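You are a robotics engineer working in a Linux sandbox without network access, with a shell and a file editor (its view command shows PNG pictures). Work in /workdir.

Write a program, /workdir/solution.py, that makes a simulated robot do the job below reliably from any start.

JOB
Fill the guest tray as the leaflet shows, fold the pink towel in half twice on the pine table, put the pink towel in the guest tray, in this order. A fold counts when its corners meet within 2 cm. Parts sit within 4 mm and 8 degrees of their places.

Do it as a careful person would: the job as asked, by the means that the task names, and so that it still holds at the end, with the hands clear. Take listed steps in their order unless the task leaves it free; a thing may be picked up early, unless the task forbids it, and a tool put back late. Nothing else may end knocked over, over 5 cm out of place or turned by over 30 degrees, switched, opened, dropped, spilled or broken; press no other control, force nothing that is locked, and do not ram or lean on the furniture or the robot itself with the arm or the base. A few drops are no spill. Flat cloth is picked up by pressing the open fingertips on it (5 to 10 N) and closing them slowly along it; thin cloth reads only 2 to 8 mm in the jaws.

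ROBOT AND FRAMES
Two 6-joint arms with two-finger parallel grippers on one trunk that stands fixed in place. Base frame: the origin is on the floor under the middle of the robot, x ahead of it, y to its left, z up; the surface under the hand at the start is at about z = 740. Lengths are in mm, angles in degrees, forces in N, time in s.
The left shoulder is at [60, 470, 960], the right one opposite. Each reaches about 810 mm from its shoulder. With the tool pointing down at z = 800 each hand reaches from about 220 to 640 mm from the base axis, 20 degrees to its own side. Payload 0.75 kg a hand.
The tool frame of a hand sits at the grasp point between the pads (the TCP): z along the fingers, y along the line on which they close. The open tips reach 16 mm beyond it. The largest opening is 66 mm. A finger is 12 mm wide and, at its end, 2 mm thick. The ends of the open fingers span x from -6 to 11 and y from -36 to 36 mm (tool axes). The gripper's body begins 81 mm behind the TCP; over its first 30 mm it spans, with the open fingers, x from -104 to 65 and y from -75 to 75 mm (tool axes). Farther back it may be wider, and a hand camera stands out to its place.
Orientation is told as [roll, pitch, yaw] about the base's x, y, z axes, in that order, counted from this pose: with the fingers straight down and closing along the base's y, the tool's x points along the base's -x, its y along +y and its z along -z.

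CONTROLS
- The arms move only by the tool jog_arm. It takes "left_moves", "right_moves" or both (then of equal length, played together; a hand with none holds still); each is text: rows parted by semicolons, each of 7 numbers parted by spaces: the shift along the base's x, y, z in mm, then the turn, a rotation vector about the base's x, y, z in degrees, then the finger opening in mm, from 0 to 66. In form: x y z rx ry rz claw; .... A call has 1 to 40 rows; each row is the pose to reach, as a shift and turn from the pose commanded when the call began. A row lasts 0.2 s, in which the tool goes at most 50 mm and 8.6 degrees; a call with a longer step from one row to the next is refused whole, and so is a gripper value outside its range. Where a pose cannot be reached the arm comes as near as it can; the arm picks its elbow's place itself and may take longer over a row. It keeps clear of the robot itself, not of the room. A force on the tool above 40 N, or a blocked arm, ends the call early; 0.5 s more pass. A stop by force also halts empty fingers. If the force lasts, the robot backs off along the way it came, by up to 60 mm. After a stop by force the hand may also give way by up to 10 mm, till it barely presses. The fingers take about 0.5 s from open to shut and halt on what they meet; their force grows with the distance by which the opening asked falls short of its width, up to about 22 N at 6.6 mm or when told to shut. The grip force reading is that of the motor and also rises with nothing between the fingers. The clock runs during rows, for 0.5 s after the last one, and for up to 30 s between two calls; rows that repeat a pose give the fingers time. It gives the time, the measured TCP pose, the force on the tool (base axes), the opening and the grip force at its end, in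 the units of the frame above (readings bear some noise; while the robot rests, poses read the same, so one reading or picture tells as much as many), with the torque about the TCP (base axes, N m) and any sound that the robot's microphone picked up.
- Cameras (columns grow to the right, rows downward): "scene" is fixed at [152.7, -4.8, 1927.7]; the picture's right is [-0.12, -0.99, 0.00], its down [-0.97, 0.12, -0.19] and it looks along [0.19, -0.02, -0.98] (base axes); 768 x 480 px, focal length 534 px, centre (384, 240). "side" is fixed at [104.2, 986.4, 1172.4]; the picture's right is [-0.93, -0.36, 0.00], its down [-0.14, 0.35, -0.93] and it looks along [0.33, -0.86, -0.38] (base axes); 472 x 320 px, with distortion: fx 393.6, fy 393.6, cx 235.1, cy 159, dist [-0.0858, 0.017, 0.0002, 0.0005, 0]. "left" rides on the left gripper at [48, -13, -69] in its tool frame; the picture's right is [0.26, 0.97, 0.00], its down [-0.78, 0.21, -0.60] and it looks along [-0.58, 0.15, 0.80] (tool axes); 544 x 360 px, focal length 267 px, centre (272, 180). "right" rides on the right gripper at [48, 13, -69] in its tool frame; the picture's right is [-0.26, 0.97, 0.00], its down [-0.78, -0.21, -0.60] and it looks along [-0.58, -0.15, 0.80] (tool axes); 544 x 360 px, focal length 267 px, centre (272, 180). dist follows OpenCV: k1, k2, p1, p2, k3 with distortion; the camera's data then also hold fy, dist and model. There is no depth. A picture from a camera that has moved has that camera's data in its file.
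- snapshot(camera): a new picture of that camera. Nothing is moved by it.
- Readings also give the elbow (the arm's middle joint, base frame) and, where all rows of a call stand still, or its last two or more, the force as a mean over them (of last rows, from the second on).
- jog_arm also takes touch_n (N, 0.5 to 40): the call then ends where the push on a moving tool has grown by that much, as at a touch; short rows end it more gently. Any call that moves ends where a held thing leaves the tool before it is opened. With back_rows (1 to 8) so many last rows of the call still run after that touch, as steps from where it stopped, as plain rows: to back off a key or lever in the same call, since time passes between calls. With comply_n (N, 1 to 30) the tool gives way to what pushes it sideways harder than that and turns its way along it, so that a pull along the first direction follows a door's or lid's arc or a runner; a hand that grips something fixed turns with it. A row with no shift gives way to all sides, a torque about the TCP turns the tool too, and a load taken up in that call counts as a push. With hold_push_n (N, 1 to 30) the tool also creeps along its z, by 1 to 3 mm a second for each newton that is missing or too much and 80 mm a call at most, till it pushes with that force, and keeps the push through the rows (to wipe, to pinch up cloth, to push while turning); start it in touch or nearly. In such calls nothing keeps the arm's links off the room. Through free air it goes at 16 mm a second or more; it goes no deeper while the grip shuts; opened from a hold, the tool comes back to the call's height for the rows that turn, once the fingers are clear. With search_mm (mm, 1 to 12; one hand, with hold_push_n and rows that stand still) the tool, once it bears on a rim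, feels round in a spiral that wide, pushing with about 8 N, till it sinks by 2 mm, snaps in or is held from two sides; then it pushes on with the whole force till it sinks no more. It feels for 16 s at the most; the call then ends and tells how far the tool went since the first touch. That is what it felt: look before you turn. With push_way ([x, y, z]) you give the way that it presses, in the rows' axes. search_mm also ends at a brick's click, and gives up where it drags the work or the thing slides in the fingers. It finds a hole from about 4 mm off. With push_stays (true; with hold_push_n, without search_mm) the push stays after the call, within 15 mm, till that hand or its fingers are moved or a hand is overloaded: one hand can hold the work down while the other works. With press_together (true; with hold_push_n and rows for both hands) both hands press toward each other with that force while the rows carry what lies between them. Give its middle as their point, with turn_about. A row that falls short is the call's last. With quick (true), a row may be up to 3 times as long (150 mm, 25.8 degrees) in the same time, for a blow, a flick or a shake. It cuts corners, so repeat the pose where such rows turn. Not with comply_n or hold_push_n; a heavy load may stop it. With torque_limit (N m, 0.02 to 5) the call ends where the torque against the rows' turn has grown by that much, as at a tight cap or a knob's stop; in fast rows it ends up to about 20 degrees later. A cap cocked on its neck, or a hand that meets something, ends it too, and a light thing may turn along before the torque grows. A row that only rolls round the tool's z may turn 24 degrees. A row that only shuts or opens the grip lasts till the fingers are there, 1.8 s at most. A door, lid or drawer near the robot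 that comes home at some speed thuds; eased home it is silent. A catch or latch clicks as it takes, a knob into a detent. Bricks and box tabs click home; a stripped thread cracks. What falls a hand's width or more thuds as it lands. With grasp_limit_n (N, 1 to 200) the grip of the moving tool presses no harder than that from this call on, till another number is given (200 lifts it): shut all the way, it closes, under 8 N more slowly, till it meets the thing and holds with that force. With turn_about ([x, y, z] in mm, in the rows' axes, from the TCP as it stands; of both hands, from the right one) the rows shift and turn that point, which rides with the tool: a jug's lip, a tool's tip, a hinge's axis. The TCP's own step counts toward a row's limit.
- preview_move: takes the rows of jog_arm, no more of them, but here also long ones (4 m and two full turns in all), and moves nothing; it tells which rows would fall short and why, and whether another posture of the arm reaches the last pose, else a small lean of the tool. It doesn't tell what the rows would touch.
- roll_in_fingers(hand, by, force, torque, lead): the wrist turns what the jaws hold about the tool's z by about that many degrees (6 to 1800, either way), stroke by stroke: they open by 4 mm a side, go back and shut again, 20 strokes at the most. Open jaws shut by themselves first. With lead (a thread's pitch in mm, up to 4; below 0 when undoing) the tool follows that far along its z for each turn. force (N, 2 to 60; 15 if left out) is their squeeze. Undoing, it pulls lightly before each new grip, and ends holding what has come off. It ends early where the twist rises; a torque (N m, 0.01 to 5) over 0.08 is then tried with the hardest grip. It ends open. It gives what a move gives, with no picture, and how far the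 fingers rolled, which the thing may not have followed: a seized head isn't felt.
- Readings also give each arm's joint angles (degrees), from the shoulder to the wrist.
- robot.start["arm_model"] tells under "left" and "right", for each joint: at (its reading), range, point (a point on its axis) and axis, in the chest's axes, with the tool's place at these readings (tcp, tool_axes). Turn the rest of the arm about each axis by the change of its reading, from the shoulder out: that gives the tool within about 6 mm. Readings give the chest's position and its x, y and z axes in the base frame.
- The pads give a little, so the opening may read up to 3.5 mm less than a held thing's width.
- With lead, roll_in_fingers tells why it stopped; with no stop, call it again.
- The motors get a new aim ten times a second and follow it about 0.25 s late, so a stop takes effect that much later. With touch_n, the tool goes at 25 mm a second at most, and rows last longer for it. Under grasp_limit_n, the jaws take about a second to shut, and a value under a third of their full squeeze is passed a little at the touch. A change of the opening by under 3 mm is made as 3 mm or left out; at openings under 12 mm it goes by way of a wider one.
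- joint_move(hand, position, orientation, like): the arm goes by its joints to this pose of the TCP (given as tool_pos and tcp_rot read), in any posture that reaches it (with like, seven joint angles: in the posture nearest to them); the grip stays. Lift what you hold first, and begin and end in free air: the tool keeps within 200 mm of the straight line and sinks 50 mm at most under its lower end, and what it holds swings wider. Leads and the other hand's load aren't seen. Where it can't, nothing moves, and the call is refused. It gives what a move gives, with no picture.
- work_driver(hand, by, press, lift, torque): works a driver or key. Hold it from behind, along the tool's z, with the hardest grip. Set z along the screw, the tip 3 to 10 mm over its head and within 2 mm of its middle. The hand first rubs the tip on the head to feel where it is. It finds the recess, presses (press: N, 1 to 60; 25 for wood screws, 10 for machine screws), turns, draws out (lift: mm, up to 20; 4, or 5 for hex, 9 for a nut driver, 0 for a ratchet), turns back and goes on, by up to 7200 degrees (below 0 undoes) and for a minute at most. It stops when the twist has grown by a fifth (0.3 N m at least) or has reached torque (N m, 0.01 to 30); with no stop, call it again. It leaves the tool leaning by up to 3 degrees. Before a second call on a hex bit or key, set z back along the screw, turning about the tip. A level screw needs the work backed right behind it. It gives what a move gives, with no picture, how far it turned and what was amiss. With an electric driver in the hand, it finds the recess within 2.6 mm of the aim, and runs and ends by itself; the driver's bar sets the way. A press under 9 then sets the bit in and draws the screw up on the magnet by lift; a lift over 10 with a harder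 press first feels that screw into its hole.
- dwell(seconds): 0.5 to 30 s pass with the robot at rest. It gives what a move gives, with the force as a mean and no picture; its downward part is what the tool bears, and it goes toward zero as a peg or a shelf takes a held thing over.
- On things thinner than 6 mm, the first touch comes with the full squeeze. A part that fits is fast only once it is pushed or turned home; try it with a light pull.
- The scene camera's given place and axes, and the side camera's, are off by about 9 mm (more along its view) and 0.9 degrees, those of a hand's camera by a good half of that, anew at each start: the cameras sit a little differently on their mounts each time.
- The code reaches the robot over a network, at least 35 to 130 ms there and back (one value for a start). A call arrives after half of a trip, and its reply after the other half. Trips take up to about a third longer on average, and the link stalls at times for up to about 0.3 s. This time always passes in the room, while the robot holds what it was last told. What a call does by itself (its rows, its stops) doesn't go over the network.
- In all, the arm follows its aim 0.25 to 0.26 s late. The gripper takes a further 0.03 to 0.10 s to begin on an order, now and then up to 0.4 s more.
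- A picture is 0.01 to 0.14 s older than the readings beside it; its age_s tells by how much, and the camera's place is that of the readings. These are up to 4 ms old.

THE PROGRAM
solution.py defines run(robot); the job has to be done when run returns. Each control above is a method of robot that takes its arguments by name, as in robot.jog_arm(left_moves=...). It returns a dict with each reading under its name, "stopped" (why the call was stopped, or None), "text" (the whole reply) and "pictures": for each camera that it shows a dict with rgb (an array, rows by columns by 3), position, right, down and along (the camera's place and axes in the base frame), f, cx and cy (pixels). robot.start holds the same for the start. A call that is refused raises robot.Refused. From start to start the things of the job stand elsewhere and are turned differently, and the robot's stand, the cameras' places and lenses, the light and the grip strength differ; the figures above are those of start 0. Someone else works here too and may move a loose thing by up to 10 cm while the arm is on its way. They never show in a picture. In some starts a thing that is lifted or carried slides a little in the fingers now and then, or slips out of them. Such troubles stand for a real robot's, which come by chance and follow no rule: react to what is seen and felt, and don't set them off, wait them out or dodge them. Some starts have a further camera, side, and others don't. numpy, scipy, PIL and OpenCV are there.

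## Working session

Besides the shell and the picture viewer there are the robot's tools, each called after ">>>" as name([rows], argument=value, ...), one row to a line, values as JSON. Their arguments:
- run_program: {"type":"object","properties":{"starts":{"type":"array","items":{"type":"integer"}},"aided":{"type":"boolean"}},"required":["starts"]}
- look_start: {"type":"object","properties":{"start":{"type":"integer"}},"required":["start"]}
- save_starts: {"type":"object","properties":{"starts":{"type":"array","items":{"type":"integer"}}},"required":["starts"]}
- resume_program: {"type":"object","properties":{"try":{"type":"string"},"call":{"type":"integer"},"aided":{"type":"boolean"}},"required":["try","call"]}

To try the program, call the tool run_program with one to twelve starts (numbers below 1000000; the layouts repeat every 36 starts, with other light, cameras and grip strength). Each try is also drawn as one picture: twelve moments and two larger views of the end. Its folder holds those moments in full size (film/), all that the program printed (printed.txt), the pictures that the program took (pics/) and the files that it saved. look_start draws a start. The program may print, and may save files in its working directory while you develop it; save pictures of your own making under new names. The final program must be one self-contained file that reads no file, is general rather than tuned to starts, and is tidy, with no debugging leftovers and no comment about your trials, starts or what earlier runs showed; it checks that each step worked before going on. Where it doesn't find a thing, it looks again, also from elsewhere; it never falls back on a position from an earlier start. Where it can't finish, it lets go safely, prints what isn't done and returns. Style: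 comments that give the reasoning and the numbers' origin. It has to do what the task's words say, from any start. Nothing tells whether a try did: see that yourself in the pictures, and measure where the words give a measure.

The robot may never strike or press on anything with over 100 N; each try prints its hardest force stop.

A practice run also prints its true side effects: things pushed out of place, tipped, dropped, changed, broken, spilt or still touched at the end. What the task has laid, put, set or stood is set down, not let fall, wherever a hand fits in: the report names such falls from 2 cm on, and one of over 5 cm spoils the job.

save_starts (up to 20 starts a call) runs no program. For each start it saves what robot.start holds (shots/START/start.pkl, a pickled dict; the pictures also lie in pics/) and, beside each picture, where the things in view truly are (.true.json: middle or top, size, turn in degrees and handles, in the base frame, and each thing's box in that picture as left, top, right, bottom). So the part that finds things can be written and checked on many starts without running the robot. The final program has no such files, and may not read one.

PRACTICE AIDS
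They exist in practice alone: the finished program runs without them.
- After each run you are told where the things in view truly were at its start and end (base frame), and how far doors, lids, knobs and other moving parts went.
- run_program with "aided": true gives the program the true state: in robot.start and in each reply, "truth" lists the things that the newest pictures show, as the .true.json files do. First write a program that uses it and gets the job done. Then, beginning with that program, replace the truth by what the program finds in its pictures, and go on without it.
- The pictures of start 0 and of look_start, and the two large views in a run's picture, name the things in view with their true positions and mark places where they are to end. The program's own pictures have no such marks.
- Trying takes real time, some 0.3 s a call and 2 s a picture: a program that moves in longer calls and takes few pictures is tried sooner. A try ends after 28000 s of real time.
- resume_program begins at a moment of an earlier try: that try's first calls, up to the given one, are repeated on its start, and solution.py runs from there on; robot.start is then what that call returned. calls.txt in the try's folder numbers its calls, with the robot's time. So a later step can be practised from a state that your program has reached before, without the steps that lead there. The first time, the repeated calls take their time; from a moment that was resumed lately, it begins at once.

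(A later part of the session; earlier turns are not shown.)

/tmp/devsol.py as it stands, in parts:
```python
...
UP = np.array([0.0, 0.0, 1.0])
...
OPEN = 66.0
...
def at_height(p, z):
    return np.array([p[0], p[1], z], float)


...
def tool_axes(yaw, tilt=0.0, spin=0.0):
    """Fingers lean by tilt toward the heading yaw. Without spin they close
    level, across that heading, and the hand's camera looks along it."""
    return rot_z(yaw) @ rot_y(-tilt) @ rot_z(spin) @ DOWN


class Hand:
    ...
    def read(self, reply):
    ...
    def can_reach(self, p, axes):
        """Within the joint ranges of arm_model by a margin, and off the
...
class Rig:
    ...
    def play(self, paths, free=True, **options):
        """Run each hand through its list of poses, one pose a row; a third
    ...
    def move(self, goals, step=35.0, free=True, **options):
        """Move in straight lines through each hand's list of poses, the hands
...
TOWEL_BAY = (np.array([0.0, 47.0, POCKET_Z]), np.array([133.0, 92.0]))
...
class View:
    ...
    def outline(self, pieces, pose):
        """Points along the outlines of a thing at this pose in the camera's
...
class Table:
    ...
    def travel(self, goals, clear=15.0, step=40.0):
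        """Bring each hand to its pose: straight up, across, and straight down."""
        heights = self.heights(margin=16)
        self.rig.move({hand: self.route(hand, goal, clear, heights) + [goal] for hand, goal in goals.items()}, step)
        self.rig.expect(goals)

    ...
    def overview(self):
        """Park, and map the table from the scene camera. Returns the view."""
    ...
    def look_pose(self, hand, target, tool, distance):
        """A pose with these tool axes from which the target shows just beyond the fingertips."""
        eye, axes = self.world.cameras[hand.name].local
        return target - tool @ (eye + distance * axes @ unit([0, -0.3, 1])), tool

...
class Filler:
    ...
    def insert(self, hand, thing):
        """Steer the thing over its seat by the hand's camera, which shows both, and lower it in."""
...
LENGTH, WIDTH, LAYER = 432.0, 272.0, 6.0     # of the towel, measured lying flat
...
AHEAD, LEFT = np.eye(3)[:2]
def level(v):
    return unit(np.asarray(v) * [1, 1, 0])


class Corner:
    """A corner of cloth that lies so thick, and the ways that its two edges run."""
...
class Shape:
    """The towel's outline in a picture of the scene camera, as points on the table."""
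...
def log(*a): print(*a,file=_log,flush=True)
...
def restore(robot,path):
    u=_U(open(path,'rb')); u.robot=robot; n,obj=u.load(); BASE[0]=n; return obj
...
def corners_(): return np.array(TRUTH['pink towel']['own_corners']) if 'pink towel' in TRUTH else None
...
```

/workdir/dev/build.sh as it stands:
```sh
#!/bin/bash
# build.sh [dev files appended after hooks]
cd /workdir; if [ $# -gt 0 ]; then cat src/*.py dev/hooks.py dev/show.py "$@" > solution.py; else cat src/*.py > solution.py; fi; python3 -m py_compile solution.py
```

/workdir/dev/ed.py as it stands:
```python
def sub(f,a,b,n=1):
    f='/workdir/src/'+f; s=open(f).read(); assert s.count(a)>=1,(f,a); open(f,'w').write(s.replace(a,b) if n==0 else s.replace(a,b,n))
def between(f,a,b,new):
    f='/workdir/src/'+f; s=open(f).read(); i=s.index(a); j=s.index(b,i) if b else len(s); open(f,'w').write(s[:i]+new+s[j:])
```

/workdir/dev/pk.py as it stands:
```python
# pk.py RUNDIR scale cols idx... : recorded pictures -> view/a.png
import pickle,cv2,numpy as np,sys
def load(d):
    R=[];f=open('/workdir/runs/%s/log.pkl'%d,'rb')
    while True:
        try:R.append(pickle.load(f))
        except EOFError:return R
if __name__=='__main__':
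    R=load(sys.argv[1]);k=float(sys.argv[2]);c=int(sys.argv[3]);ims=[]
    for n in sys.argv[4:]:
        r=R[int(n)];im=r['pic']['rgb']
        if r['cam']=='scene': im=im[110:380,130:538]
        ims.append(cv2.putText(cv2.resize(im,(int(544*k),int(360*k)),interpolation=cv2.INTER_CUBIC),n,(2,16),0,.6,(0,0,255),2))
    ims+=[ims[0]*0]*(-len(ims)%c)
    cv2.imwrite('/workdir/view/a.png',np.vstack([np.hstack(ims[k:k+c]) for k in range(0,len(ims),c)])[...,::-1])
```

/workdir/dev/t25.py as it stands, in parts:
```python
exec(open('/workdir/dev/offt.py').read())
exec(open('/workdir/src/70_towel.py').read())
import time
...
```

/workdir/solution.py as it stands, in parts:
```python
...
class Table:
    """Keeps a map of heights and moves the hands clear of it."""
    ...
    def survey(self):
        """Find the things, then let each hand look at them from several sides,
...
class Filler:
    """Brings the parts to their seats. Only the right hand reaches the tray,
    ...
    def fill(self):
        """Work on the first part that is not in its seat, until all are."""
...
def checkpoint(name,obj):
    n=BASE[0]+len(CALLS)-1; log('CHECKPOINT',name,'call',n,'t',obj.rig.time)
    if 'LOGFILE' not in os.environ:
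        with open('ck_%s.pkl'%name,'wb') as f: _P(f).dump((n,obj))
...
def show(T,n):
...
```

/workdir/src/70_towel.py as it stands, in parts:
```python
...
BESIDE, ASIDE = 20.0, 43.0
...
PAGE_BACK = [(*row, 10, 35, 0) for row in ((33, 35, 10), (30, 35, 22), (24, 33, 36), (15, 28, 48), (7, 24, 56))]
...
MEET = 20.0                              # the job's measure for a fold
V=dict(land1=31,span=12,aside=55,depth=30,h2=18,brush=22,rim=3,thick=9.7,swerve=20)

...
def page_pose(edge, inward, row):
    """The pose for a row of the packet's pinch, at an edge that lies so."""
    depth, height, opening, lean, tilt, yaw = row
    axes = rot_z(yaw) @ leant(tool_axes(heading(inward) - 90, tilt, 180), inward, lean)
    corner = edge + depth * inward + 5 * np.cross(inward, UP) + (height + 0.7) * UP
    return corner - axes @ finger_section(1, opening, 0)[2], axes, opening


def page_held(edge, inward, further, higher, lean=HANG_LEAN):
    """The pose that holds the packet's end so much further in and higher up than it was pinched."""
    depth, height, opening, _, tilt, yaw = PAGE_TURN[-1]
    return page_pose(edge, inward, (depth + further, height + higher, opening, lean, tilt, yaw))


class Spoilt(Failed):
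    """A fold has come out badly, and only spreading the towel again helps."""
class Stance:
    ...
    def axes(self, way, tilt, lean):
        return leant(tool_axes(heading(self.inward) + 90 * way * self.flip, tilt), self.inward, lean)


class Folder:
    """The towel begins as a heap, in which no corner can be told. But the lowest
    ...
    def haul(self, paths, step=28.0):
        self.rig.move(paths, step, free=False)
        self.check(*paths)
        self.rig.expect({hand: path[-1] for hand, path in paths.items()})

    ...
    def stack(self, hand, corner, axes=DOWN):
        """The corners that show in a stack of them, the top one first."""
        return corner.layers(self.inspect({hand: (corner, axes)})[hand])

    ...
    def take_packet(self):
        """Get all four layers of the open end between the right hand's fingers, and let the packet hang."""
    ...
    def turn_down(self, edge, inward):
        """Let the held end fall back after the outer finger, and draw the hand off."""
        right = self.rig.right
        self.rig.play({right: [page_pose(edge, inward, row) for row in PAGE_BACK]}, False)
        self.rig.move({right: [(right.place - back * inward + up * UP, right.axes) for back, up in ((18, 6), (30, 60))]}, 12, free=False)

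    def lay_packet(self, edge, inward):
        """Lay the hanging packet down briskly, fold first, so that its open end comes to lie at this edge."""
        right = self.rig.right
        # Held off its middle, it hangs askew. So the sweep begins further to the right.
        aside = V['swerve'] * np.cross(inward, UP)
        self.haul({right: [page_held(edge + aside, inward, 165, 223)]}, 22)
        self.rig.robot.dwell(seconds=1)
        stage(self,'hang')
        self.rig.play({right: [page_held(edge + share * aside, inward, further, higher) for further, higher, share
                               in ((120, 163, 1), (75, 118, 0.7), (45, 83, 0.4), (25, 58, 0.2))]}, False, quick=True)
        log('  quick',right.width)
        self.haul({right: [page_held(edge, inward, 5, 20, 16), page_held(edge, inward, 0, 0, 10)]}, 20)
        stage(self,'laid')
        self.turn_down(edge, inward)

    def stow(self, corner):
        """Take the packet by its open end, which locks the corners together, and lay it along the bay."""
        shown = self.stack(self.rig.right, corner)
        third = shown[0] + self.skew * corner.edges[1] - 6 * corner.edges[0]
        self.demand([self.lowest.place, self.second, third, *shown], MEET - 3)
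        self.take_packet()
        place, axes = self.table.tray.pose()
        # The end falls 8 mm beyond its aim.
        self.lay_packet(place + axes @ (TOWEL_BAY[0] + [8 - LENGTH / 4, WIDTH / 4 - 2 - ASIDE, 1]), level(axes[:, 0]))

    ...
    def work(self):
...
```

```bash
cd /workdir; cat src/40_table.py | sed -n 1,172p; grep -n "def tool_axes" -A14 src/10_motion.py; cat dev/lp.py | head -30
```

```text
# --------------------------------------------------------------------------
# The table: what stands on it, and how the hands get about above it
# --------------------------------------------------------------------------

CELL = 4.0
CORNER = np.array([120.0, -800.0])       # of the map, whose rows run along x
GROUND = np.stack(np.meshgrid(CORNER[0] + CELL * np.arange(200), CORNER[1] + CELL * np.arange(400), [TABLE_Z],
                              indexing="ij"), -1)[:, :, 0]
HEAP_HEIGHT, LEAFLET_HEIGHT = 65.0, 270.0


def cells(points):
    """The map's (row, column) under each point."""
    return tuple(np.clip(((points[..., :2] - CORNER) / CELL).round().astype(int), 0, np.array(GROUND.shape[:2]) - 1).T)


def hull_mask(rows, columns):
    mask = np.zeros(GROUND.shape[:2], np.uint8)
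    return cv2.fillConvexPoly(mask, cv2.convexHull(np.stack([columns, rows], 1).astype(np.int32)), 1) > 0


def gripper_points(hand, width):
    """Points all over the gripper, in tool axes: the fingers, the underside
    of the body as the robot's description gives it, and the camera."""
    fingers = [finger_section(side, width, back) for side in (-1, 1) for back in (0, 8, 16, 25, 35, 50, 65, 80, 97)]
    body = [[x, y, -81] for x in np.linspace(-104, 65, 12) for y in np.linspace(-75, 75, 11) if abs(y) < 35 or abs(x) < 45]
    camera = np.array(list(itertools.product((-16, 0, 16), repeat=3))) + [54, -14 * hand.side, -74]
    return np.vstack(fingers + [body, camera, ring(-120, 55)[::2], ring(-160, 50)[::2]])


class Table:
    """Keeps a map of heights and moves the hands clear of it."""

    def __init__(self, robot):
        self.rig = Rig(robot)
        self.world = World(self.rig)
        self.things = self.world.things
        self.tray = self.things["guest tray"]
        self.top = self.towel = self.leaflet = np.zeros(GROUND.shape[:2], bool)

    def heights(self, without=(), margin=8.0, heap=HEAP_HEIGHT):
        """The height of what is in the way at each cell, widened by a margin."""
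        heights = np.maximum(self.towel * heap, self.leaflet * LEAFLET_HEIGHT)
        for thing in self.things.values():
            if thing.local is not None and thing not in without and not thing.holder:
                own = hull_mask(*cells(thing.corners())) * (thing.corners()[:, 2].max() - TABLE_Z)
                for middle, half in (BOARD, TOWEL_BAY) if thing is self.tray else ():
                    own[hull_mask(*cells((ring(0, *half, 1) + middle) @ thing.local[1].T + thing.place))] = middle[2]
                heights = np.maximum(heights, own)
        size = 2 * int(margin / CELL) + 1
        return TABLE_Z + cv2.dilate(heights, cv2.getStructuringElement(cv2.MORPH_ELLIPSE, (size, size)))

    def bulk(self, hand):
        """The gripper and what it holds, as points in tool axes."""
        held = [thing.solid @ thing.local[1].T + thing.local[0] for thing in self.things.values() if thing.holder is hand]
        return np.vstack([gripper_points(hand, hand.width)] + held)

    @staticmethod
    def clearance(points, pose, heights):
        points = points @ pose[1].T + pose[0]
        return (points[:, 2] - heights[cells(points)]).min()

    def route(self, hand, goal, clear, heights):
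        """Three poses on one level that lead to over the goal. The level is as
        low as is safe, and a load goes round tall things, so that it falls least if it slips."""
        points, start = self.bulk(hand), hand.pose()
        half = hand.between(start, goal, 0.5)

        def through(via):
            poses = [blend(a, b, t) for a, b in ((start, via), (via, goal)) for t in np.linspace(0, 1, 25)]
            level = max(pose[0][2] + clear - self.clearance(points, pose, heights) for pose in poses)
            poses = [raised(pose, max(0, level - pose[0][2])) for pose in poses]
            awkward = sum(not hand.can_pass(*pose) for pose in poses[2:-2:3])
            return level + 0.1 * (norm(via[0] - start[0]) + norm(goal[0] - via[0])) + 1000 * awkward, [poses[0], poses[25], poses[-1]]

        routes = [through(half)]
        if routes[0][0] > 1500 or any(thing.holder is hand for thing in self.things.values()):
            spots = GROUND[::10, ::10][ndimage.binary_erosion(self.top, iterations=8)[::10, ::10]] + (half[0][2] - TABLE_Z) * UP
            routes += [through((spot, half[1])) for spot in spots
                       if norm(spot - half[0]) < 0.6 * norm(goal[0] - start[0]) and hand.can_reach(spot, half[1])]
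        return min(routes, key=lambda route: route[0])[1]

    def travel(self, goals, clear=15.0, step=40.0):
        """Bring each hand to its pose: straight up, across, and straight down."""
        heights = self.heights(margin=16)
        self.rig.move({hand: self.route(hand, goal, clear, heights) + [goal] for hand, goal in goals.items()}, step)
        self.rig.expect(goals)

    def park(self, *hands):
        """Beside the shoulders, where the arms hide nothing from the scene camera."""
        goals = {hand: (np.array([230, 630 * hand.side, 1020.0]), tool_axes(20 * hand.side))
                 for hand in hands or self.rig.hands}
        away = {hand: goal for hand, goal in goals.items() if norm(hand.place - goal[0]) > 40}
        if away:
            heights = self.heights(margin=16)
            self.rig.move({hand: self.route(hand, goal, 40, heights) + [goal] for hand, goal in away.items()}, 48)
        for hand, goal in goals.items():
            if not hand.in_step or norm(hand.place - goal[0]) > 40 or abs(hand.q[3]) > 90:
                self.rig.jump(hand, *goal)

    def overview(self):
        """Park, and map the table from the scene camera. Returns the view."""
        self.park()
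        view = self.world.look("scene")
        uv = view.project(GROUND)
        wood, pink, white = ((sample(view.likeness(colour), uv) > 0.5) & view.within(uv, 0) for colour in ("wood", "pink", "white"))
        self.top = hull_mask(*np.nonzero(blobs(ndimage.binary_opening(wood, iterations=3))[0]))
        self.towel = np.any(blobs(ndimage.binary_opening(pink, iterations=2), 100) + [np.zeros_like(pink)], axis=0)
        self.world.heap = hull_mask(*np.nonzero(self.towel)) if self.towel.any() else self.towel
        # The leaflet is the one white thing on the table of over 100 square centimetres.
        sheets = blobs(ndimage.binary_opening(white & ndimage.binary_erosion(self.top, iterations=3)), 10000 / CELL ** 2)
        self.leaflet = hull_mask(*np.nonzero(sheets[0])) if sheets else np.zeros_like(white)
        return view

    def look_pose(self, hand, target, tool, distance):
        """A pose with these tool axes from which the target shows just beyond the fingertips."""
        eye, axes = self.world.cameras[hand.name].local
        return target - tool @ (eye + distance * axes @ unit([0, -0.3, 1])), tool

    def follow(self, view, thing, near=None):
        """Fit a thing where it was, or else find it where it has got to. To the
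        scene camera a bottle is 14 px wide, so its colour in the old place will do."""
        bottle = thing.pieces[0].colour in ("orange", "purple")
        if thing.local is not None and (self.world.fit(view, thing) or bottle and not view.hand and view.shows(thing)):
            return True
        return self.world.find(view, thing, near)

    def tour(self, first=None):
        """Views of the hands' cameras from all over the table, beginning at a place."""
        spots = [np.array([x, y, TABLE_Z]) for y in range(-500, 501, 250) for x in (400, 640)]
        if first is not None:
            spots = [first] + sorted(spots, key=lambda spot: norm(spot - first))
        for spot in spots:
            hand = self.rig.left if spot[1] > 0 else self.rig.right
            self.park(*(other for other in self.rig.hands if other is not hand))
            self.travel({hand: self.look_pose(hand, spot, tool_axes(hand.bearing(spot), 10), 340)}, 50)
            yield self.world.look(hand.name)

    def search(self, thing):
        if not any(self.follow(view, thing) for view in self.tour(thing.local and thing.place)):
            raise Failed("the %s is not to be seen" % thing.name)

    def survey(self):
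        """Find the things, then let each hand look at them from several sides,
        which tells the filter the arm's errors."""
        rig, world = self.rig, self.world
        for hand in rig.hands:
            rig.jump(hand, at_height(hand.place, max(hand.place[2], 1020)), hand.axes)
        view = self.overview()
        for thing in self.things.values():
            world.find(view, thing)
        for thing in (self.tray, self.things["tumbler"]):
            if thing.local is None:
                self.search(thing)
        parts = [thing.place for thing in self.things.values() if thing is not self.tray and thing.local is not None]
        targets = {rig.left: np.mean(parts, axis=0), rig.right: self.tray.place}
        with_fingers = set()
        for turn, tilt, distance in ((0, 0, 360), (55, 12, 340), (10, -18, 300), (-55, 10, 340), (-10, 32, 330)):
            poses = {hand: self.look_pose(hand, target, tool_axes(hand.bearing(target) + turn * hand.side, tilt), distance)
                     for hand, target in targets.items()}
            self.travel(poses, 50)
            for hand in rig.hands:
                view = world.look(hand.name)
                if hand not in with_fingers and world.find_fingers(view):
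                    with_fingers.add(hand)
                for thing in self.things.values():
                    if thing.local is not None:
                        world.fit(view, thing, least=0.35)
        if len(with_fingers) < 2:
            raise Failed("a hand's camera does not show its fingers")
77:def tool_axes(yaw, tilt=0.0, spin=0.0):
78-    """Fingers lean by tilt toward the heading yaw. Without spin they close
79-    level, across that heading, and the hand's camera looks along it."""
80-    return rot_z(yaw) @ rot_y(-tilt) @ rot_z(spin) @ DOWN
81-
82-
83-class Hand:
84-    """One arm: its kinematics, what has been learnt about its errors, and
85-    its latest readings."""
86-
87-    def __init__(self, name, start):
88-        self.name = name
89-        self.side = 1 if name == "left" else -1
90-        self.shoulder = (np.array(start["arm_model"][name]["point"][1])
91-                         + start["chest position"])
# lp.py RUNDIR [first [last]]: left-camera close-ups, upright -> view/a.png
import pickle,cv2,numpy as np,sys
R=[];f=open('/workdir/runs/%s/log.pkl'%sys.argv[1],'rb')
while True:
    try:R.append(pickle.load(f))
    except EOFError:break
a=int(sys.argv[2]) if len(sys.argv)>2 else 0; b=int(sys.argv[3]) if len(sys.argv)>3 else 999
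ims=[cv2.putText(cv2.resize(np.uint8(255*(r['pic']['rgb'][60:215,215:395][::-1,::-1]/255.)**.7),None,fx=1.75,fy=1.75,interpolation=cv2.INTER_CUBIC),str(n),(2,14),0,.55,(0,0,255),2) for n,r in enumerate(R) if r['cam']=='left' and a<=n<=b]
c=5; ims+=[ims[0]*0]*(-len(ims)%c)
cv2.imwrite('/workdir/view/a.png',np.vstack([np.hstack(ims[k:k+c]) for k in range(0,len(ims),c)])[...,::-1])
```

```bash
cd /workdir; python3 - <<'E'
exec(open('/workdir/dev/ed.py').read())
f='70_towel.py'
sub(f,'''        self.haul({right: [page_held(edge, inward, 5, 20, 16), page_held(edge, inward, 0, 0, 10)]}, 20)
        stage(self,'laid')
''','''        stage(self,'swept')
        edge = edge - V['drag'] * inward
        self.haul({right: [page_held(edge, inward, 5, 20, 16), page_held(edge, inward, 0, 0, 10)]}, 20)
        stage(self,'laid')
''')
sub(f,"swerve=20)","swerve=20,drag=0)")
E
cat > dev/exp33.py <<'E'
RUN=int(os.getcwd().split('/')[-1][:3])
V.update({81:dict(drag=0),82:dict(drag=14),83:dict(drag=26)}.get(RUN,{}))
_stage=stage
def stage(F,name,cam='scene'): _stage(F,name,'left')
_lay=Folder.lay_packet
def lay(F,edge,inward):
    T=F.table; L=F.rig.left; R=F.rig.right
    F.haul({R:[page_held(edge+20*np.cross(inward,UP),inward,165,223)]},22)
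    for tilt,dist in ((42,230),(42,260),(42,300),(36,300),(36,340)):
        pose=T.look_pose(L,edge+[25,40,20],tool_axes(-90,tilt),dist)
        if L.can_reach(*pose): break
    log('left pose',tilt,dist,pose[0],L.can_reach(*pose))
    T.travel({L:(*pose,OPEN)},20)
    _lay(F,edge,inward); stage(F,'off')
Folder.lay_packet=lay
def down(F,edge,inward):
    right=F.rig.right
    for a,b in ((0,2),(2,3),(3,5)):
        F.rig.play({right:[page_pose(edge,inward,row) for row in PAGE_BACK[a:b]]},False); stage(F,'back%d'%b)
    F.rig.move({right:[(right.place-back*inward+up*UP,right.axes) for back,up in ((18,6),(30,60))]},12,free=False)
Folder.turn_down=down
@guarded
def run(robot):
    F=restore(robot,'/workdir/runs/047_start29/ck_packet.pkl'); T=F.table; T.side=False
    sh=Shape(T.overview()); c=corners_(); c=c[np.argsort(c[:,2])]; stack(True); log('V',V)
    F.lowest=Corner(at_height(c[0]+[1,-4,0],740),[LEFT,AHEAD],6); F.second=at_height(c[1],740); F.skew=0; F.folds=2; F.mishaps=0; F.centre=sh.outline.mean(0)
    F.take_packet(); place,axes=T.tray.pose()
    F.lay_packet(place + axes @ (TOWEL_BAY[0] + [8 - LENGTH / 4, WIDTH / 4 - 2 - ASIDE, 1]), level(axes[:, 0]))
E
dev/build.sh dev/exp33.py
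```

```text
(no output)
```

>>> resume_program(try="047_start29", call=475, aided=true)

```text
start 29: the program ran to its end; ended at 790 s after 17 calls; force stops 0; side effects: guest towel is still touched; picture: runs/081_start29/film.png
truly, at the start (base frame, mm): soap dish middle [442.0, 399.0, 750.0], turned -50.0 degrees; guest soap middle [653.0, 260.0, 752.0], turned 67.0 degrees; tumbler middle [552.0, 171.0, 784.0], turned 143.0 degrees; guest lotion middle [301.0, 148.0, 780.0], turned 109.0 degrees; guest shampoo middle [532.0, 280.0, 780.0], turned 28.0 degrees; pink towel middle [470.0, 4.0, 760.0], its own corners [[352.0, 36.0, 743.0], [432.0, -59.0, 743.0], [567.0, -128.0, 744.0], [370.0, 14.0, 764.0]], 28% lying open; pine table top [615.0, -100.0, 740.0], turned -90.0 degrees; guest tray top [445.0, -338.0, 745.0], turned -90.0 degrees
truly, at the end (base frame, mm): soap dish middle [367.0, -481.0, 755.0], turned 90.0 degrees; guest soap middle [365.0, -483.0, 761.0], turned 90.0 degrees; tumbler middle [536.0, -481.0, 789.0], turned 16.0 degrees; guest lotion middle [459.0, -460.0, 784.0], turned -36.0 degrees; guest shampoo middle [458.0, -503.0, 784.0], turned -71.0 degrees; pink towel middle [468.0, -330.0, 791.0], its own corners [[406.0, -275.0, 846.0], [403.0, -269.0, 861.0], [407.0, -284.0, 885.0], [414.0, -288.0, 885.0]], 19% lying open; pine table top [615.0, -100.0, 740.0], turned -90.0 degrees; guest tray top [445.0, -338.0, 745.0], turned -90.0 degrees; guest tray middle [445.0, -385.0, 752.0], turned -90.0 degrees; leaflet middle [808.0, -296.0, 873.0], turned -100.0 degrees
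FAILED the right hand fell short of its aim
```

```bash
cd /workdir; grep -v -E "^(FILM|LOOK)" runs/081_start29/log.txt | cut -c1-200; python3 dev/pk.py 081_start29 0.9 3 3 4 5 6 7 8 9 
```

```text
V {'land1': 31, 'span': 12, 'aside': 55, 'depth': 30, 'h2': 18, 'brush': 22, 'rim': 3, 'thick': 9.7, 'swerve': 20, 'drag': 0}
  pushed rim 4 dz 1.8
  closed 9.0  [321, 22, 30] [[-7, 0, 12], [5, 7, 35], [11, 14, 34]] max 23
  lifted 8.8 stayed 0.00  [322, 40, 81] [[-6, 0, 12], [5, 7, 35], [11, 13, 35]] max 21
left pose 42 230 [ 364.2 -160.6  855.5] True
  hang 8.8  [514, -293, 251] [[8, 12, 11], [10, -4, 34], [17, -8, 34]] max 22
  quick 8.8
  swept 8.8 SHORT [406, -275, 107] [[-3, 6, 15], [2, -9, 39], [8, -13, 39]] max 22
FAILED the right hand fell short of its aimTraceback (most recent call last):
  File "/workdir/dev/pk.py", line 11, in <module>
    r=R[int(n)];im=r['pic']['rgb']
      ~^^^^^^^^
IndexError: list index out of range
```

View /workdir/view/a.png

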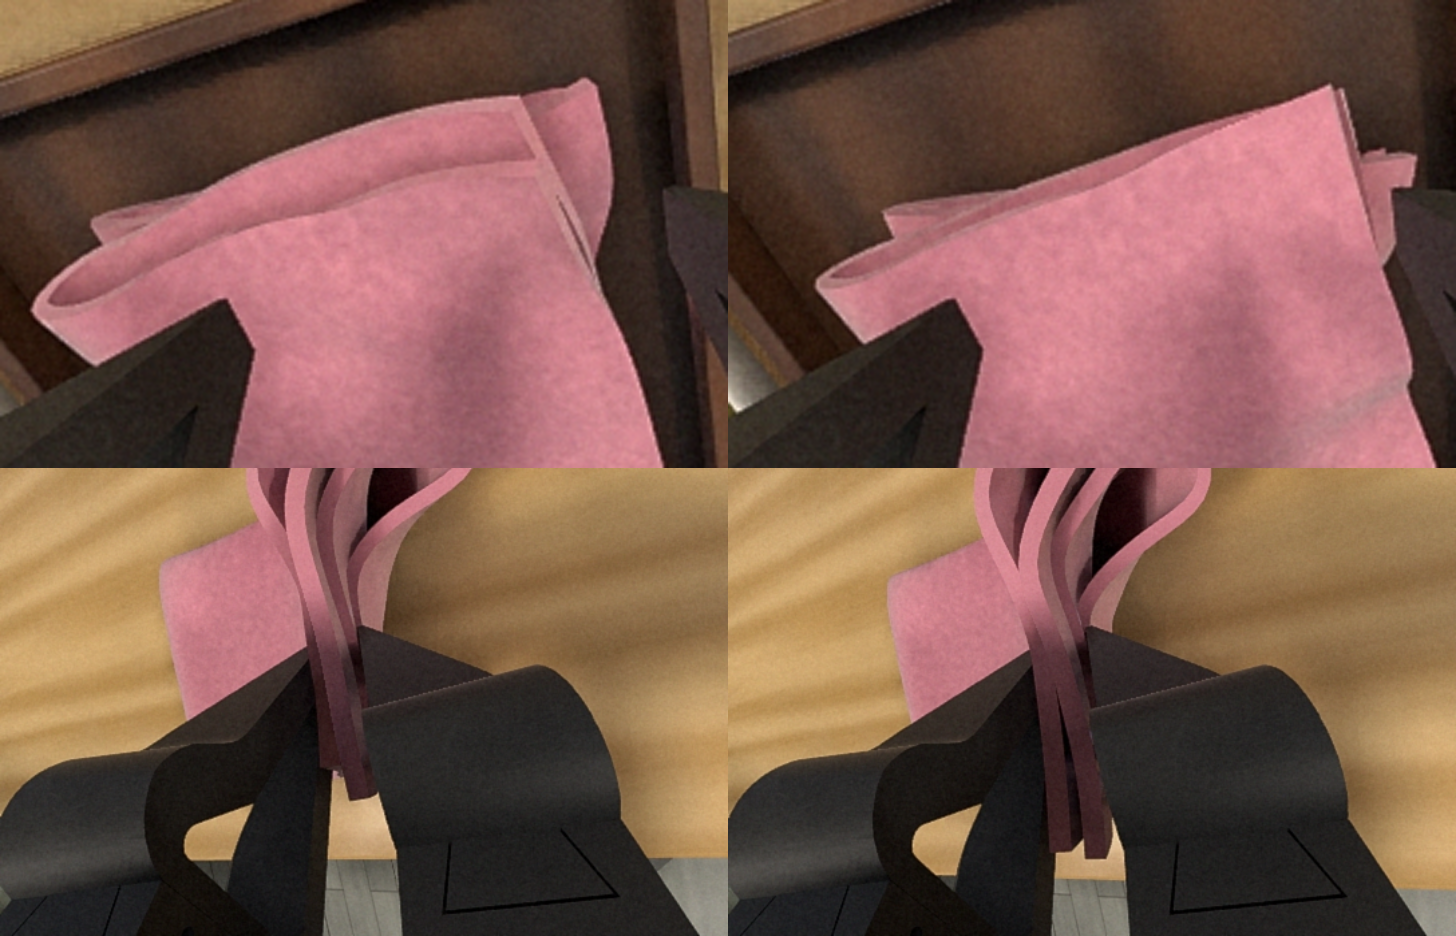

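```bash
cd /workdir; sed -i 's/for tilt,dist in ((42,230),(42,260),(42,300),(36,300),(36,340))/for tilt,dist in ((52,320),(48,320),(42,320),(36,340))/; s/{81:dict(drag=0),82:dict(drag=14),83:dict(drag=26)}/{82:dict(drag=0),83:dict(drag=16),84:dict(drag=28)}/' dev/exp33.py; dev/build.sh dev/exp33.py; python3 dev/pk.py 081_start29 1 2 3 4
```

```text
(no output)
```

>>> resume_program(try="047_start29", call=475, aided=true)

```text
start 29: the program ran to its end; ended at 796 s after 26 calls; force stops 0; side effects: none; picture: runs/082_start29/film.png
truly, at the start (base frame, mm): soap dish middle [442.0, 399.0, 750.0], turned -50.0 degrees; guest soap middle [653.0, 260.0, 752.0], turned 67.0 degrees; tumbler middle [552.0, 171.0, 784.0], turned 143.0 degrees; guest lotion middle [301.0, 148.0, 780.0], turned 109.0 degrees; guest shampoo middle [532.0, 280.0, 780.0], turned 28.0 degrees; pink towel middle [470.0, 4.0, 760.0], its own corners [[352.0, 36.0, 743.0], [432.0, -59.0, 743.0], [567.0, -128.0, 744.0], [370.0, 14.0, 764.0]], 28% lying open; pine table top [615.0, -100.0, 740.0], turned -90.0 degrees; guest tray top [445.0, -338.0, 745.0], turned -90.0 degrees
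truly, at the end (base frame, mm): soap dish middle [367.0, -481.0, 755.0], turned 90.0 degrees; guest soap middle [365.0, -483.0, 761.0], turned 90.0 degrees; tumbler middle [536.0, -481.0, 789.0], turned 16.0 degrees; guest lotion middle [459.0, -460.0, 784.0], turned -36.0 degrees; guest shampoo middle [458.0, -503.0, 784.0], turned -71.0 degrees; pink towel middle [445.0, -332.0, 761.0], its own corners [[350.0, -275.0, 748.0], [362.0, -256.0, 754.0], [343.0, -268.0, 770.0], [355.0, -277.0, 776.0]], 25% lying open; pine table top [615.0, -100.0, 740.0], turned -90.0 degrees; guest tray top [445.0, -338.0, 745.0], turned -90.0 degrees; guest tray middle [445.0, -385.0, 752.0], turned -90.0 degrees; leaflet middle [808.0, -296.0, 873.0], turned -100.0 degrees
```

>>> resume_program(try="047_start29", call=475, aided=true)

```text
start 29: the program ran to its end; ended at 796 s after 26 calls; force stops 0; side effects: none; picture: runs/083_start29/film.png
truly, at the start (base frame, mm): soap dish middle [442.0, 399.0, 750.0], turned -50.0 degrees; guest soap middle [653.0, 260.0, 752.0], turned 67.0 degrees; tumbler middle [552.0, 171.0, 784.0], turned 143.0 degrees; guest lotion middle [301.0, 148.0, 780.0], turned 109.0 degrees; guest shampoo middle [532.0, 280.0, 780.0], turned 28.0 degrees; pink towel middle [470.0, 4.0, 760.0], its own corners [[352.0, 36.0, 743.0], [432.0, -59.0, 743.0], [567.0, -128.0, 744.0], [370.0, 14.0, 764.0]], 28% lying open; pine table top [615.0, -100.0, 740.0], turned -90.0 degrees; guest tray top [445.0, -338.0, 745.0], turned -90.0 degrees
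truly, at the end (base frame, mm): soap dish middle [367.0, -481.0, 755.0], turned 90.0 degrees; guest soap middle [365.0, -483.0, 761.0], turned 90.0 degrees; tumbler middle [536.0, -481.0, 789.0], turned 16.0 degrees; guest lotion middle [459.0, -460.0, 784.0], turned -36.0 degrees; guest shampoo middle [458.0, -503.0, 784.0], turned -71.0 degrees; pink towel middle [429.0, -331.0, 757.0], its own corners [[325.0, -268.0, 748.0], [325.0, -260.0, 753.0], [320.0, -273.0, 762.0], [330.0, -271.0, 769.0]], 26% lying open; pine table top [615.0, -100.0, 740.0], turned -90.0 degrees; guest tray top [445.0, -338.0, 745.0], turned -90.0 degrees; guest tray middle [445.0, -385.0, 752.0], turned -90.0 degrees
```

```bash
cd /workdir; for r in 082 083; do grep -v -E "^(FILM|LOOK)" runs/${r}_start29/log.txt | cut -c1-200; done; cat > dev/lv.py <<'E'
import sys; sys.path.insert(0,'/workdir/dev')
import cv2,numpy as np
from pk import load
rows=[]
for d in sys.argv[1:]:
    R=[r for r in load(d) if r['cam']=='left'][2:8]
    ims=[cv2.resize(np.uint8(255*(r['pic']['rgb'][40:150,190:370][::-1,::-1]/255.)**.7),None,fx=2.8,fy=2.8,interpolation=cv2.INTER_CUBIC) for r in R]
    ims+=[ims[0]*0]*(6-len(ims)); rows+=[np.hstack(ims[:3]),np.hstack(ims[3:])]
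cv2.imwrite('/workdir/view/a.png',np.vstack(rows)[...,::-1])
E
python3 dev/lv.py 082_start29 083_start29
```

```text
V {'land1': 31, 'span': 12, 'aside': 55, 'depth': 30, 'h2': 18, 'brush': 22, 'rim': 3, 'thick': 9.7, 'swerve': 20, 'drag': 0}
  pushed rim 5 dz 1.9
  closed 8.4  [321, 21, 34] [[-6, 1, 12], [6, 9, 30], [13, 15, 30]] max 24
  lifted 8.4 stayed 0.00  [322, 39, 86] [[-6, 1, 12], [6, 9, 30], [13, 15, 31]] max 24
left pose 52 320 [355.3 -61.9 862.1] True
  hang 8.2  [522, -289, 256] [[-2, 7, 8], [4, -7, 29], [10, -13, 30]] max 23
  quick 8.2
  swept 8.2  [376, -282, 84] [[6, 12, 15], [15, 2, 38], [21, -4, 39]] max 22
  laid 8.4  [346, -289, 34] [[24, 29, 11], [25, 13, 34], [32, 6, 33]] max 38
  back2 21.4  [348, -283, 24] [[22, 24, 17], [25, 9, 43], [32, 2, 44]] max 33
  back3 35.5  [349, -279, 18] [[15, 19, 14], [14, 5, 44], [26, 0, 39]] max 26
  back5 55.5  [350, -275, 9] [[11, 15, 5], [2, 3, 41], [16, -15, 35]] max 30
  off 55.5  [350, -275, 8] [[12, 19, 6], [-7, 7, 22], [5, -2, 28]] max 22
V {'land1': 31, 'span': 12, 'aside': 55, 'depth': 30, 'h2': 18, 'brush': 22, 'rim': 3, 'thick': 9.7, 'swerve': 20, 'drag': 16}
  pushed rim 5 dz 1.8
  closed 8.5  [321, 22, 34] [[-6, 0, 12], [6, 8, 31], [13, 14, 31]] max 24
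  lifted 8.5 stayed 0.00  [321, 39, 85] [[-5, 0, 12], [7, 9, 31], [13, 15, 32]] max 23
left pose 52 320 [355.3 -61.9 862.1] True
  hang 8.5  [512, -295, 255] [[7, 12, 5], [14, 0, 28], [20, -6, 29]] max 22
  quick 8.5
  swept 8.5  [381, -277, 84] [[2, 9, 14], [9, -2, 37], [16, -8, 38]] max 22
  laid 8.4  [343, -267, 31] [[1, 7, 12], [10, -9, 35], [17, -15, 34]] max 27
  back2 21.6  [346, -266, 32] [[-1, 5, 13], [18, -10, 38], [26, -15, 37]] max 34
  back3 35.5  [340, -267, 28] [[-1, 5, 13], [10, -10, 40], [17, -10, 39]] max 23
  back5 55.6  [328, -269, 18] [[1, 8, 12], [5, -6, 37], [13, -5, 37]] max 18
  off 55.6  [325, -268, 8] [[0, 8, 5], [-5, -5, 14], [5, -3, 21]] max 14
```

View /workdir/view/a.png

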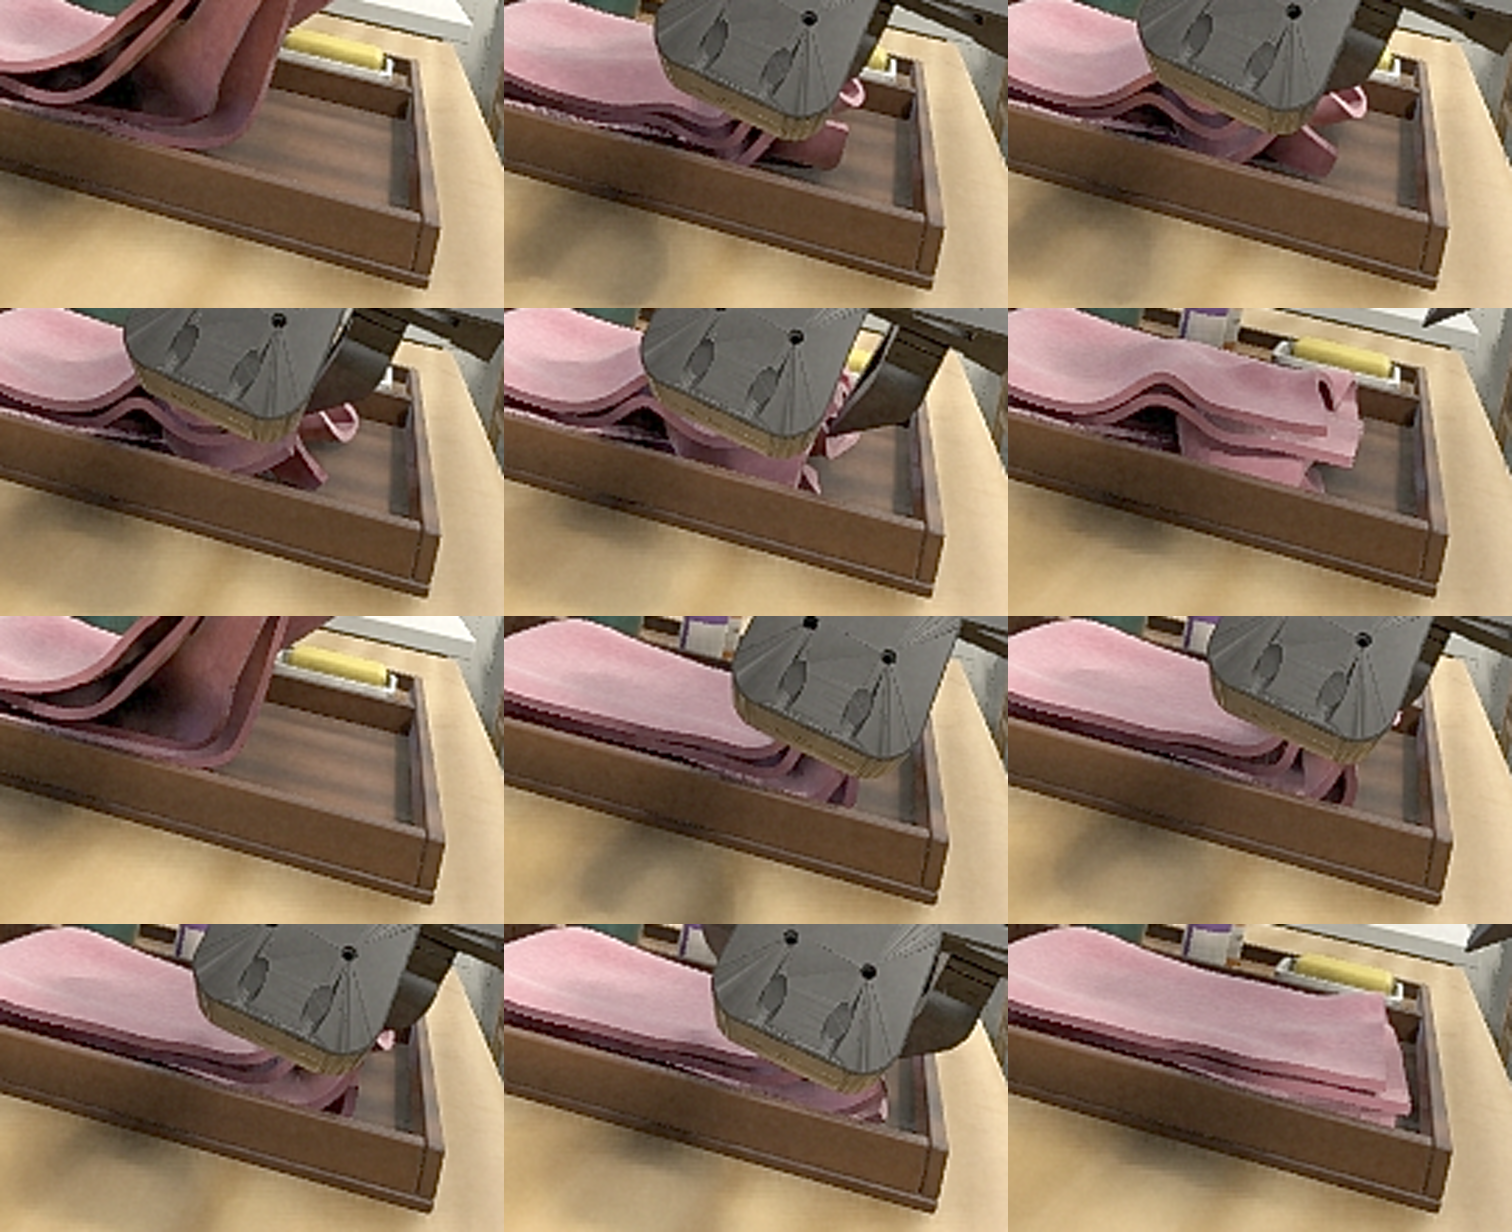

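```bash
cd /workdir; python3 - <<'E'
exec(open('/workdir/dev/ed.py').read())
f='70_towel.py'
between(f,'    def lay_packet(self, edge, inward):','    def stow(self, corner):','''    def lay_packet(self, edge, inward):
        """Lay the hanging packet down briskly, fold first, so that its open end comes to lie at this edge."""
        right = self.rig.right
        # Held off its middle, it hangs askew. So the sweep begins further to the right.
        aside = V['swerve'] * np.cross(inward, UP)
        # The hand draws back as fast as it sinks, and drags the packet a little. Slack would rise in a hump.
        d=V['drag']
        sweep = [page_held(edge + share * aside, inward, further+d, higher) for further, higher, share
                 in ((165, 223, 1), (120, 163, 1), (75, 118, 0.7), (45, 83, 0.4), (25, 58, 0.2))]
        self.haul({right: sweep[:1]}, 22)
        self.rig.robot.dwell(seconds=1)
        stage(self,'hang')
        self.rig.play({right: sweep[1:]}, False, quick=True)
        self.haul({right: [page_held(edge, inward, 5, 20, 16), page_held(edge, inward, 0, 0, 10)]}, 20)
        stage(self,'laid')
        self.turn_down(edge, inward)

''')
sub(f,"swerve=20,drag=0)","swerve=20,drag=20)")
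sub(f,'''        # The end falls 8 mm beyond its aim.
        self.lay_packet(place + axes @ (TOWEL_BAY[0] + [8 - LENGTH / 4,''','''        # The end falls 4 mm beyond its aim.
        self.lay_packet(place + axes @ (TOWEL_BAY[0] + [4 - LENGTH / 4,''')
E
sed -n '/def lay_packet/,/# ---- judging/p' src/70_towel.py
cat > dev/main2.py <<'E'
LIMIT=1330; MEET=31.0
RNG=np.random.default_rng(int(os.getcwd().split('start')[-1])+1000*int(os.getcwd().split('/')[-1][:3])) if 'start' in os.getcwd() else None
FACTORS=dict(span=(4,16),land1=(28,33),aside=(40,55),depth=(30,36),brush=(22,38),h2=(17,24),drag=(16,26))
_step=Folder.step; _first=Folder.first_fold
def first(F,held):
    V.update({k:o[RNG.integers(2)] for k,o in FACTORS.items()}); log('TRIAL',{k:V[k] for k in FACTORS}); _first(F,held)
Folder.first_fold=first
_take=Folder.take_packet
def take(F): stack(True); log('  before',stack()); _take(F)
Folder.take_packet=take
def _lim(self,shape):
    if self.rig.time>LIMIT and (self.mishaps>2 or self.folds==0 and shape.area<0.7*LENGTH*WIDTH): raise RuntimeError('time')
    if _step(self,shape):
        show(self.table,'DONE')
        if self.rig.time>LIMIT: return True
        raise Spoilt('again')
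Folder.step=_lim
@guarded
def run(robot):
    T=Table(robot); T.side='side' in robot.start['pictures']
    T.survey(); F=Filler(T); F.fill(); checkpoint('filled',T); log('FILLED',T.rig.time)
    Folder(T).work(); F.fill(); print('done',T.rig.time)
E
dev/build.sh dev/main2.py; python3 -m pyflakes solution.py 2>/dev/null | head; python3 -c "
import ast;ast.parse(open('/workdir/solution.py').read())"
```

```text
    def lay_packet(self, edge, inward):
        """Lay the hanging packet down briskly, fold first, so that its open end comes to lie at this edge."""
        right = self.rig.right
        # Held off its middle, it hangs askew. So the sweep begins further to the right.
        aside = V['swerve'] * np.cross(inward, UP)
        # The hand draws back as fast as it sinks, and drags the packet a little. Slack would rise in a hump.
        d=V['drag']
        sweep = [page_held(edge + share * aside, inward, further+d, higher) for further, higher, share
                 in ((165, 223, 1), (120, 163, 1), (75, 118, 0.7), (45, 83, 0.4), (25, 58, 0.2))]
        self.haul({right: sweep[:1]}, 22)
        self.rig.robot.dwell(seconds=1)
        stage(self,'hang')
        self.rig.play({right: sweep[1:]}, False, quick=True)
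        self.haul({right: [page_held(edge, inward, 5, 20, 16), page_held(edge, inward, 0, 0, 10)]}, 20)
        stage(self,'laid')
        self.turn_down(edge, inward)

    def stow(self, corner):
        """Take the packet by its open end, which locks the corners together, and lay it along the bay."""
        shown = self.stack(self.rig.right, corner)
        third = shown[0] + self.skew * corner.edges[1] - 6 * corner.edges[0]
        self.demand([self.lowest.place, self.second, third, *shown], MEET - 3)
        self.take_packet()
        place, axes = self.table.tray.pose()
        # The end falls 4 mm beyond its aim.
        self.lay_packet(place + axes @ (TOWEL_BAY[0] + [4 - LENGTH / 4, WIDTH / 4 - 2 - ASIDE, 1]), level(axes[:, 0]))

    # ---- judging, and the next step
```

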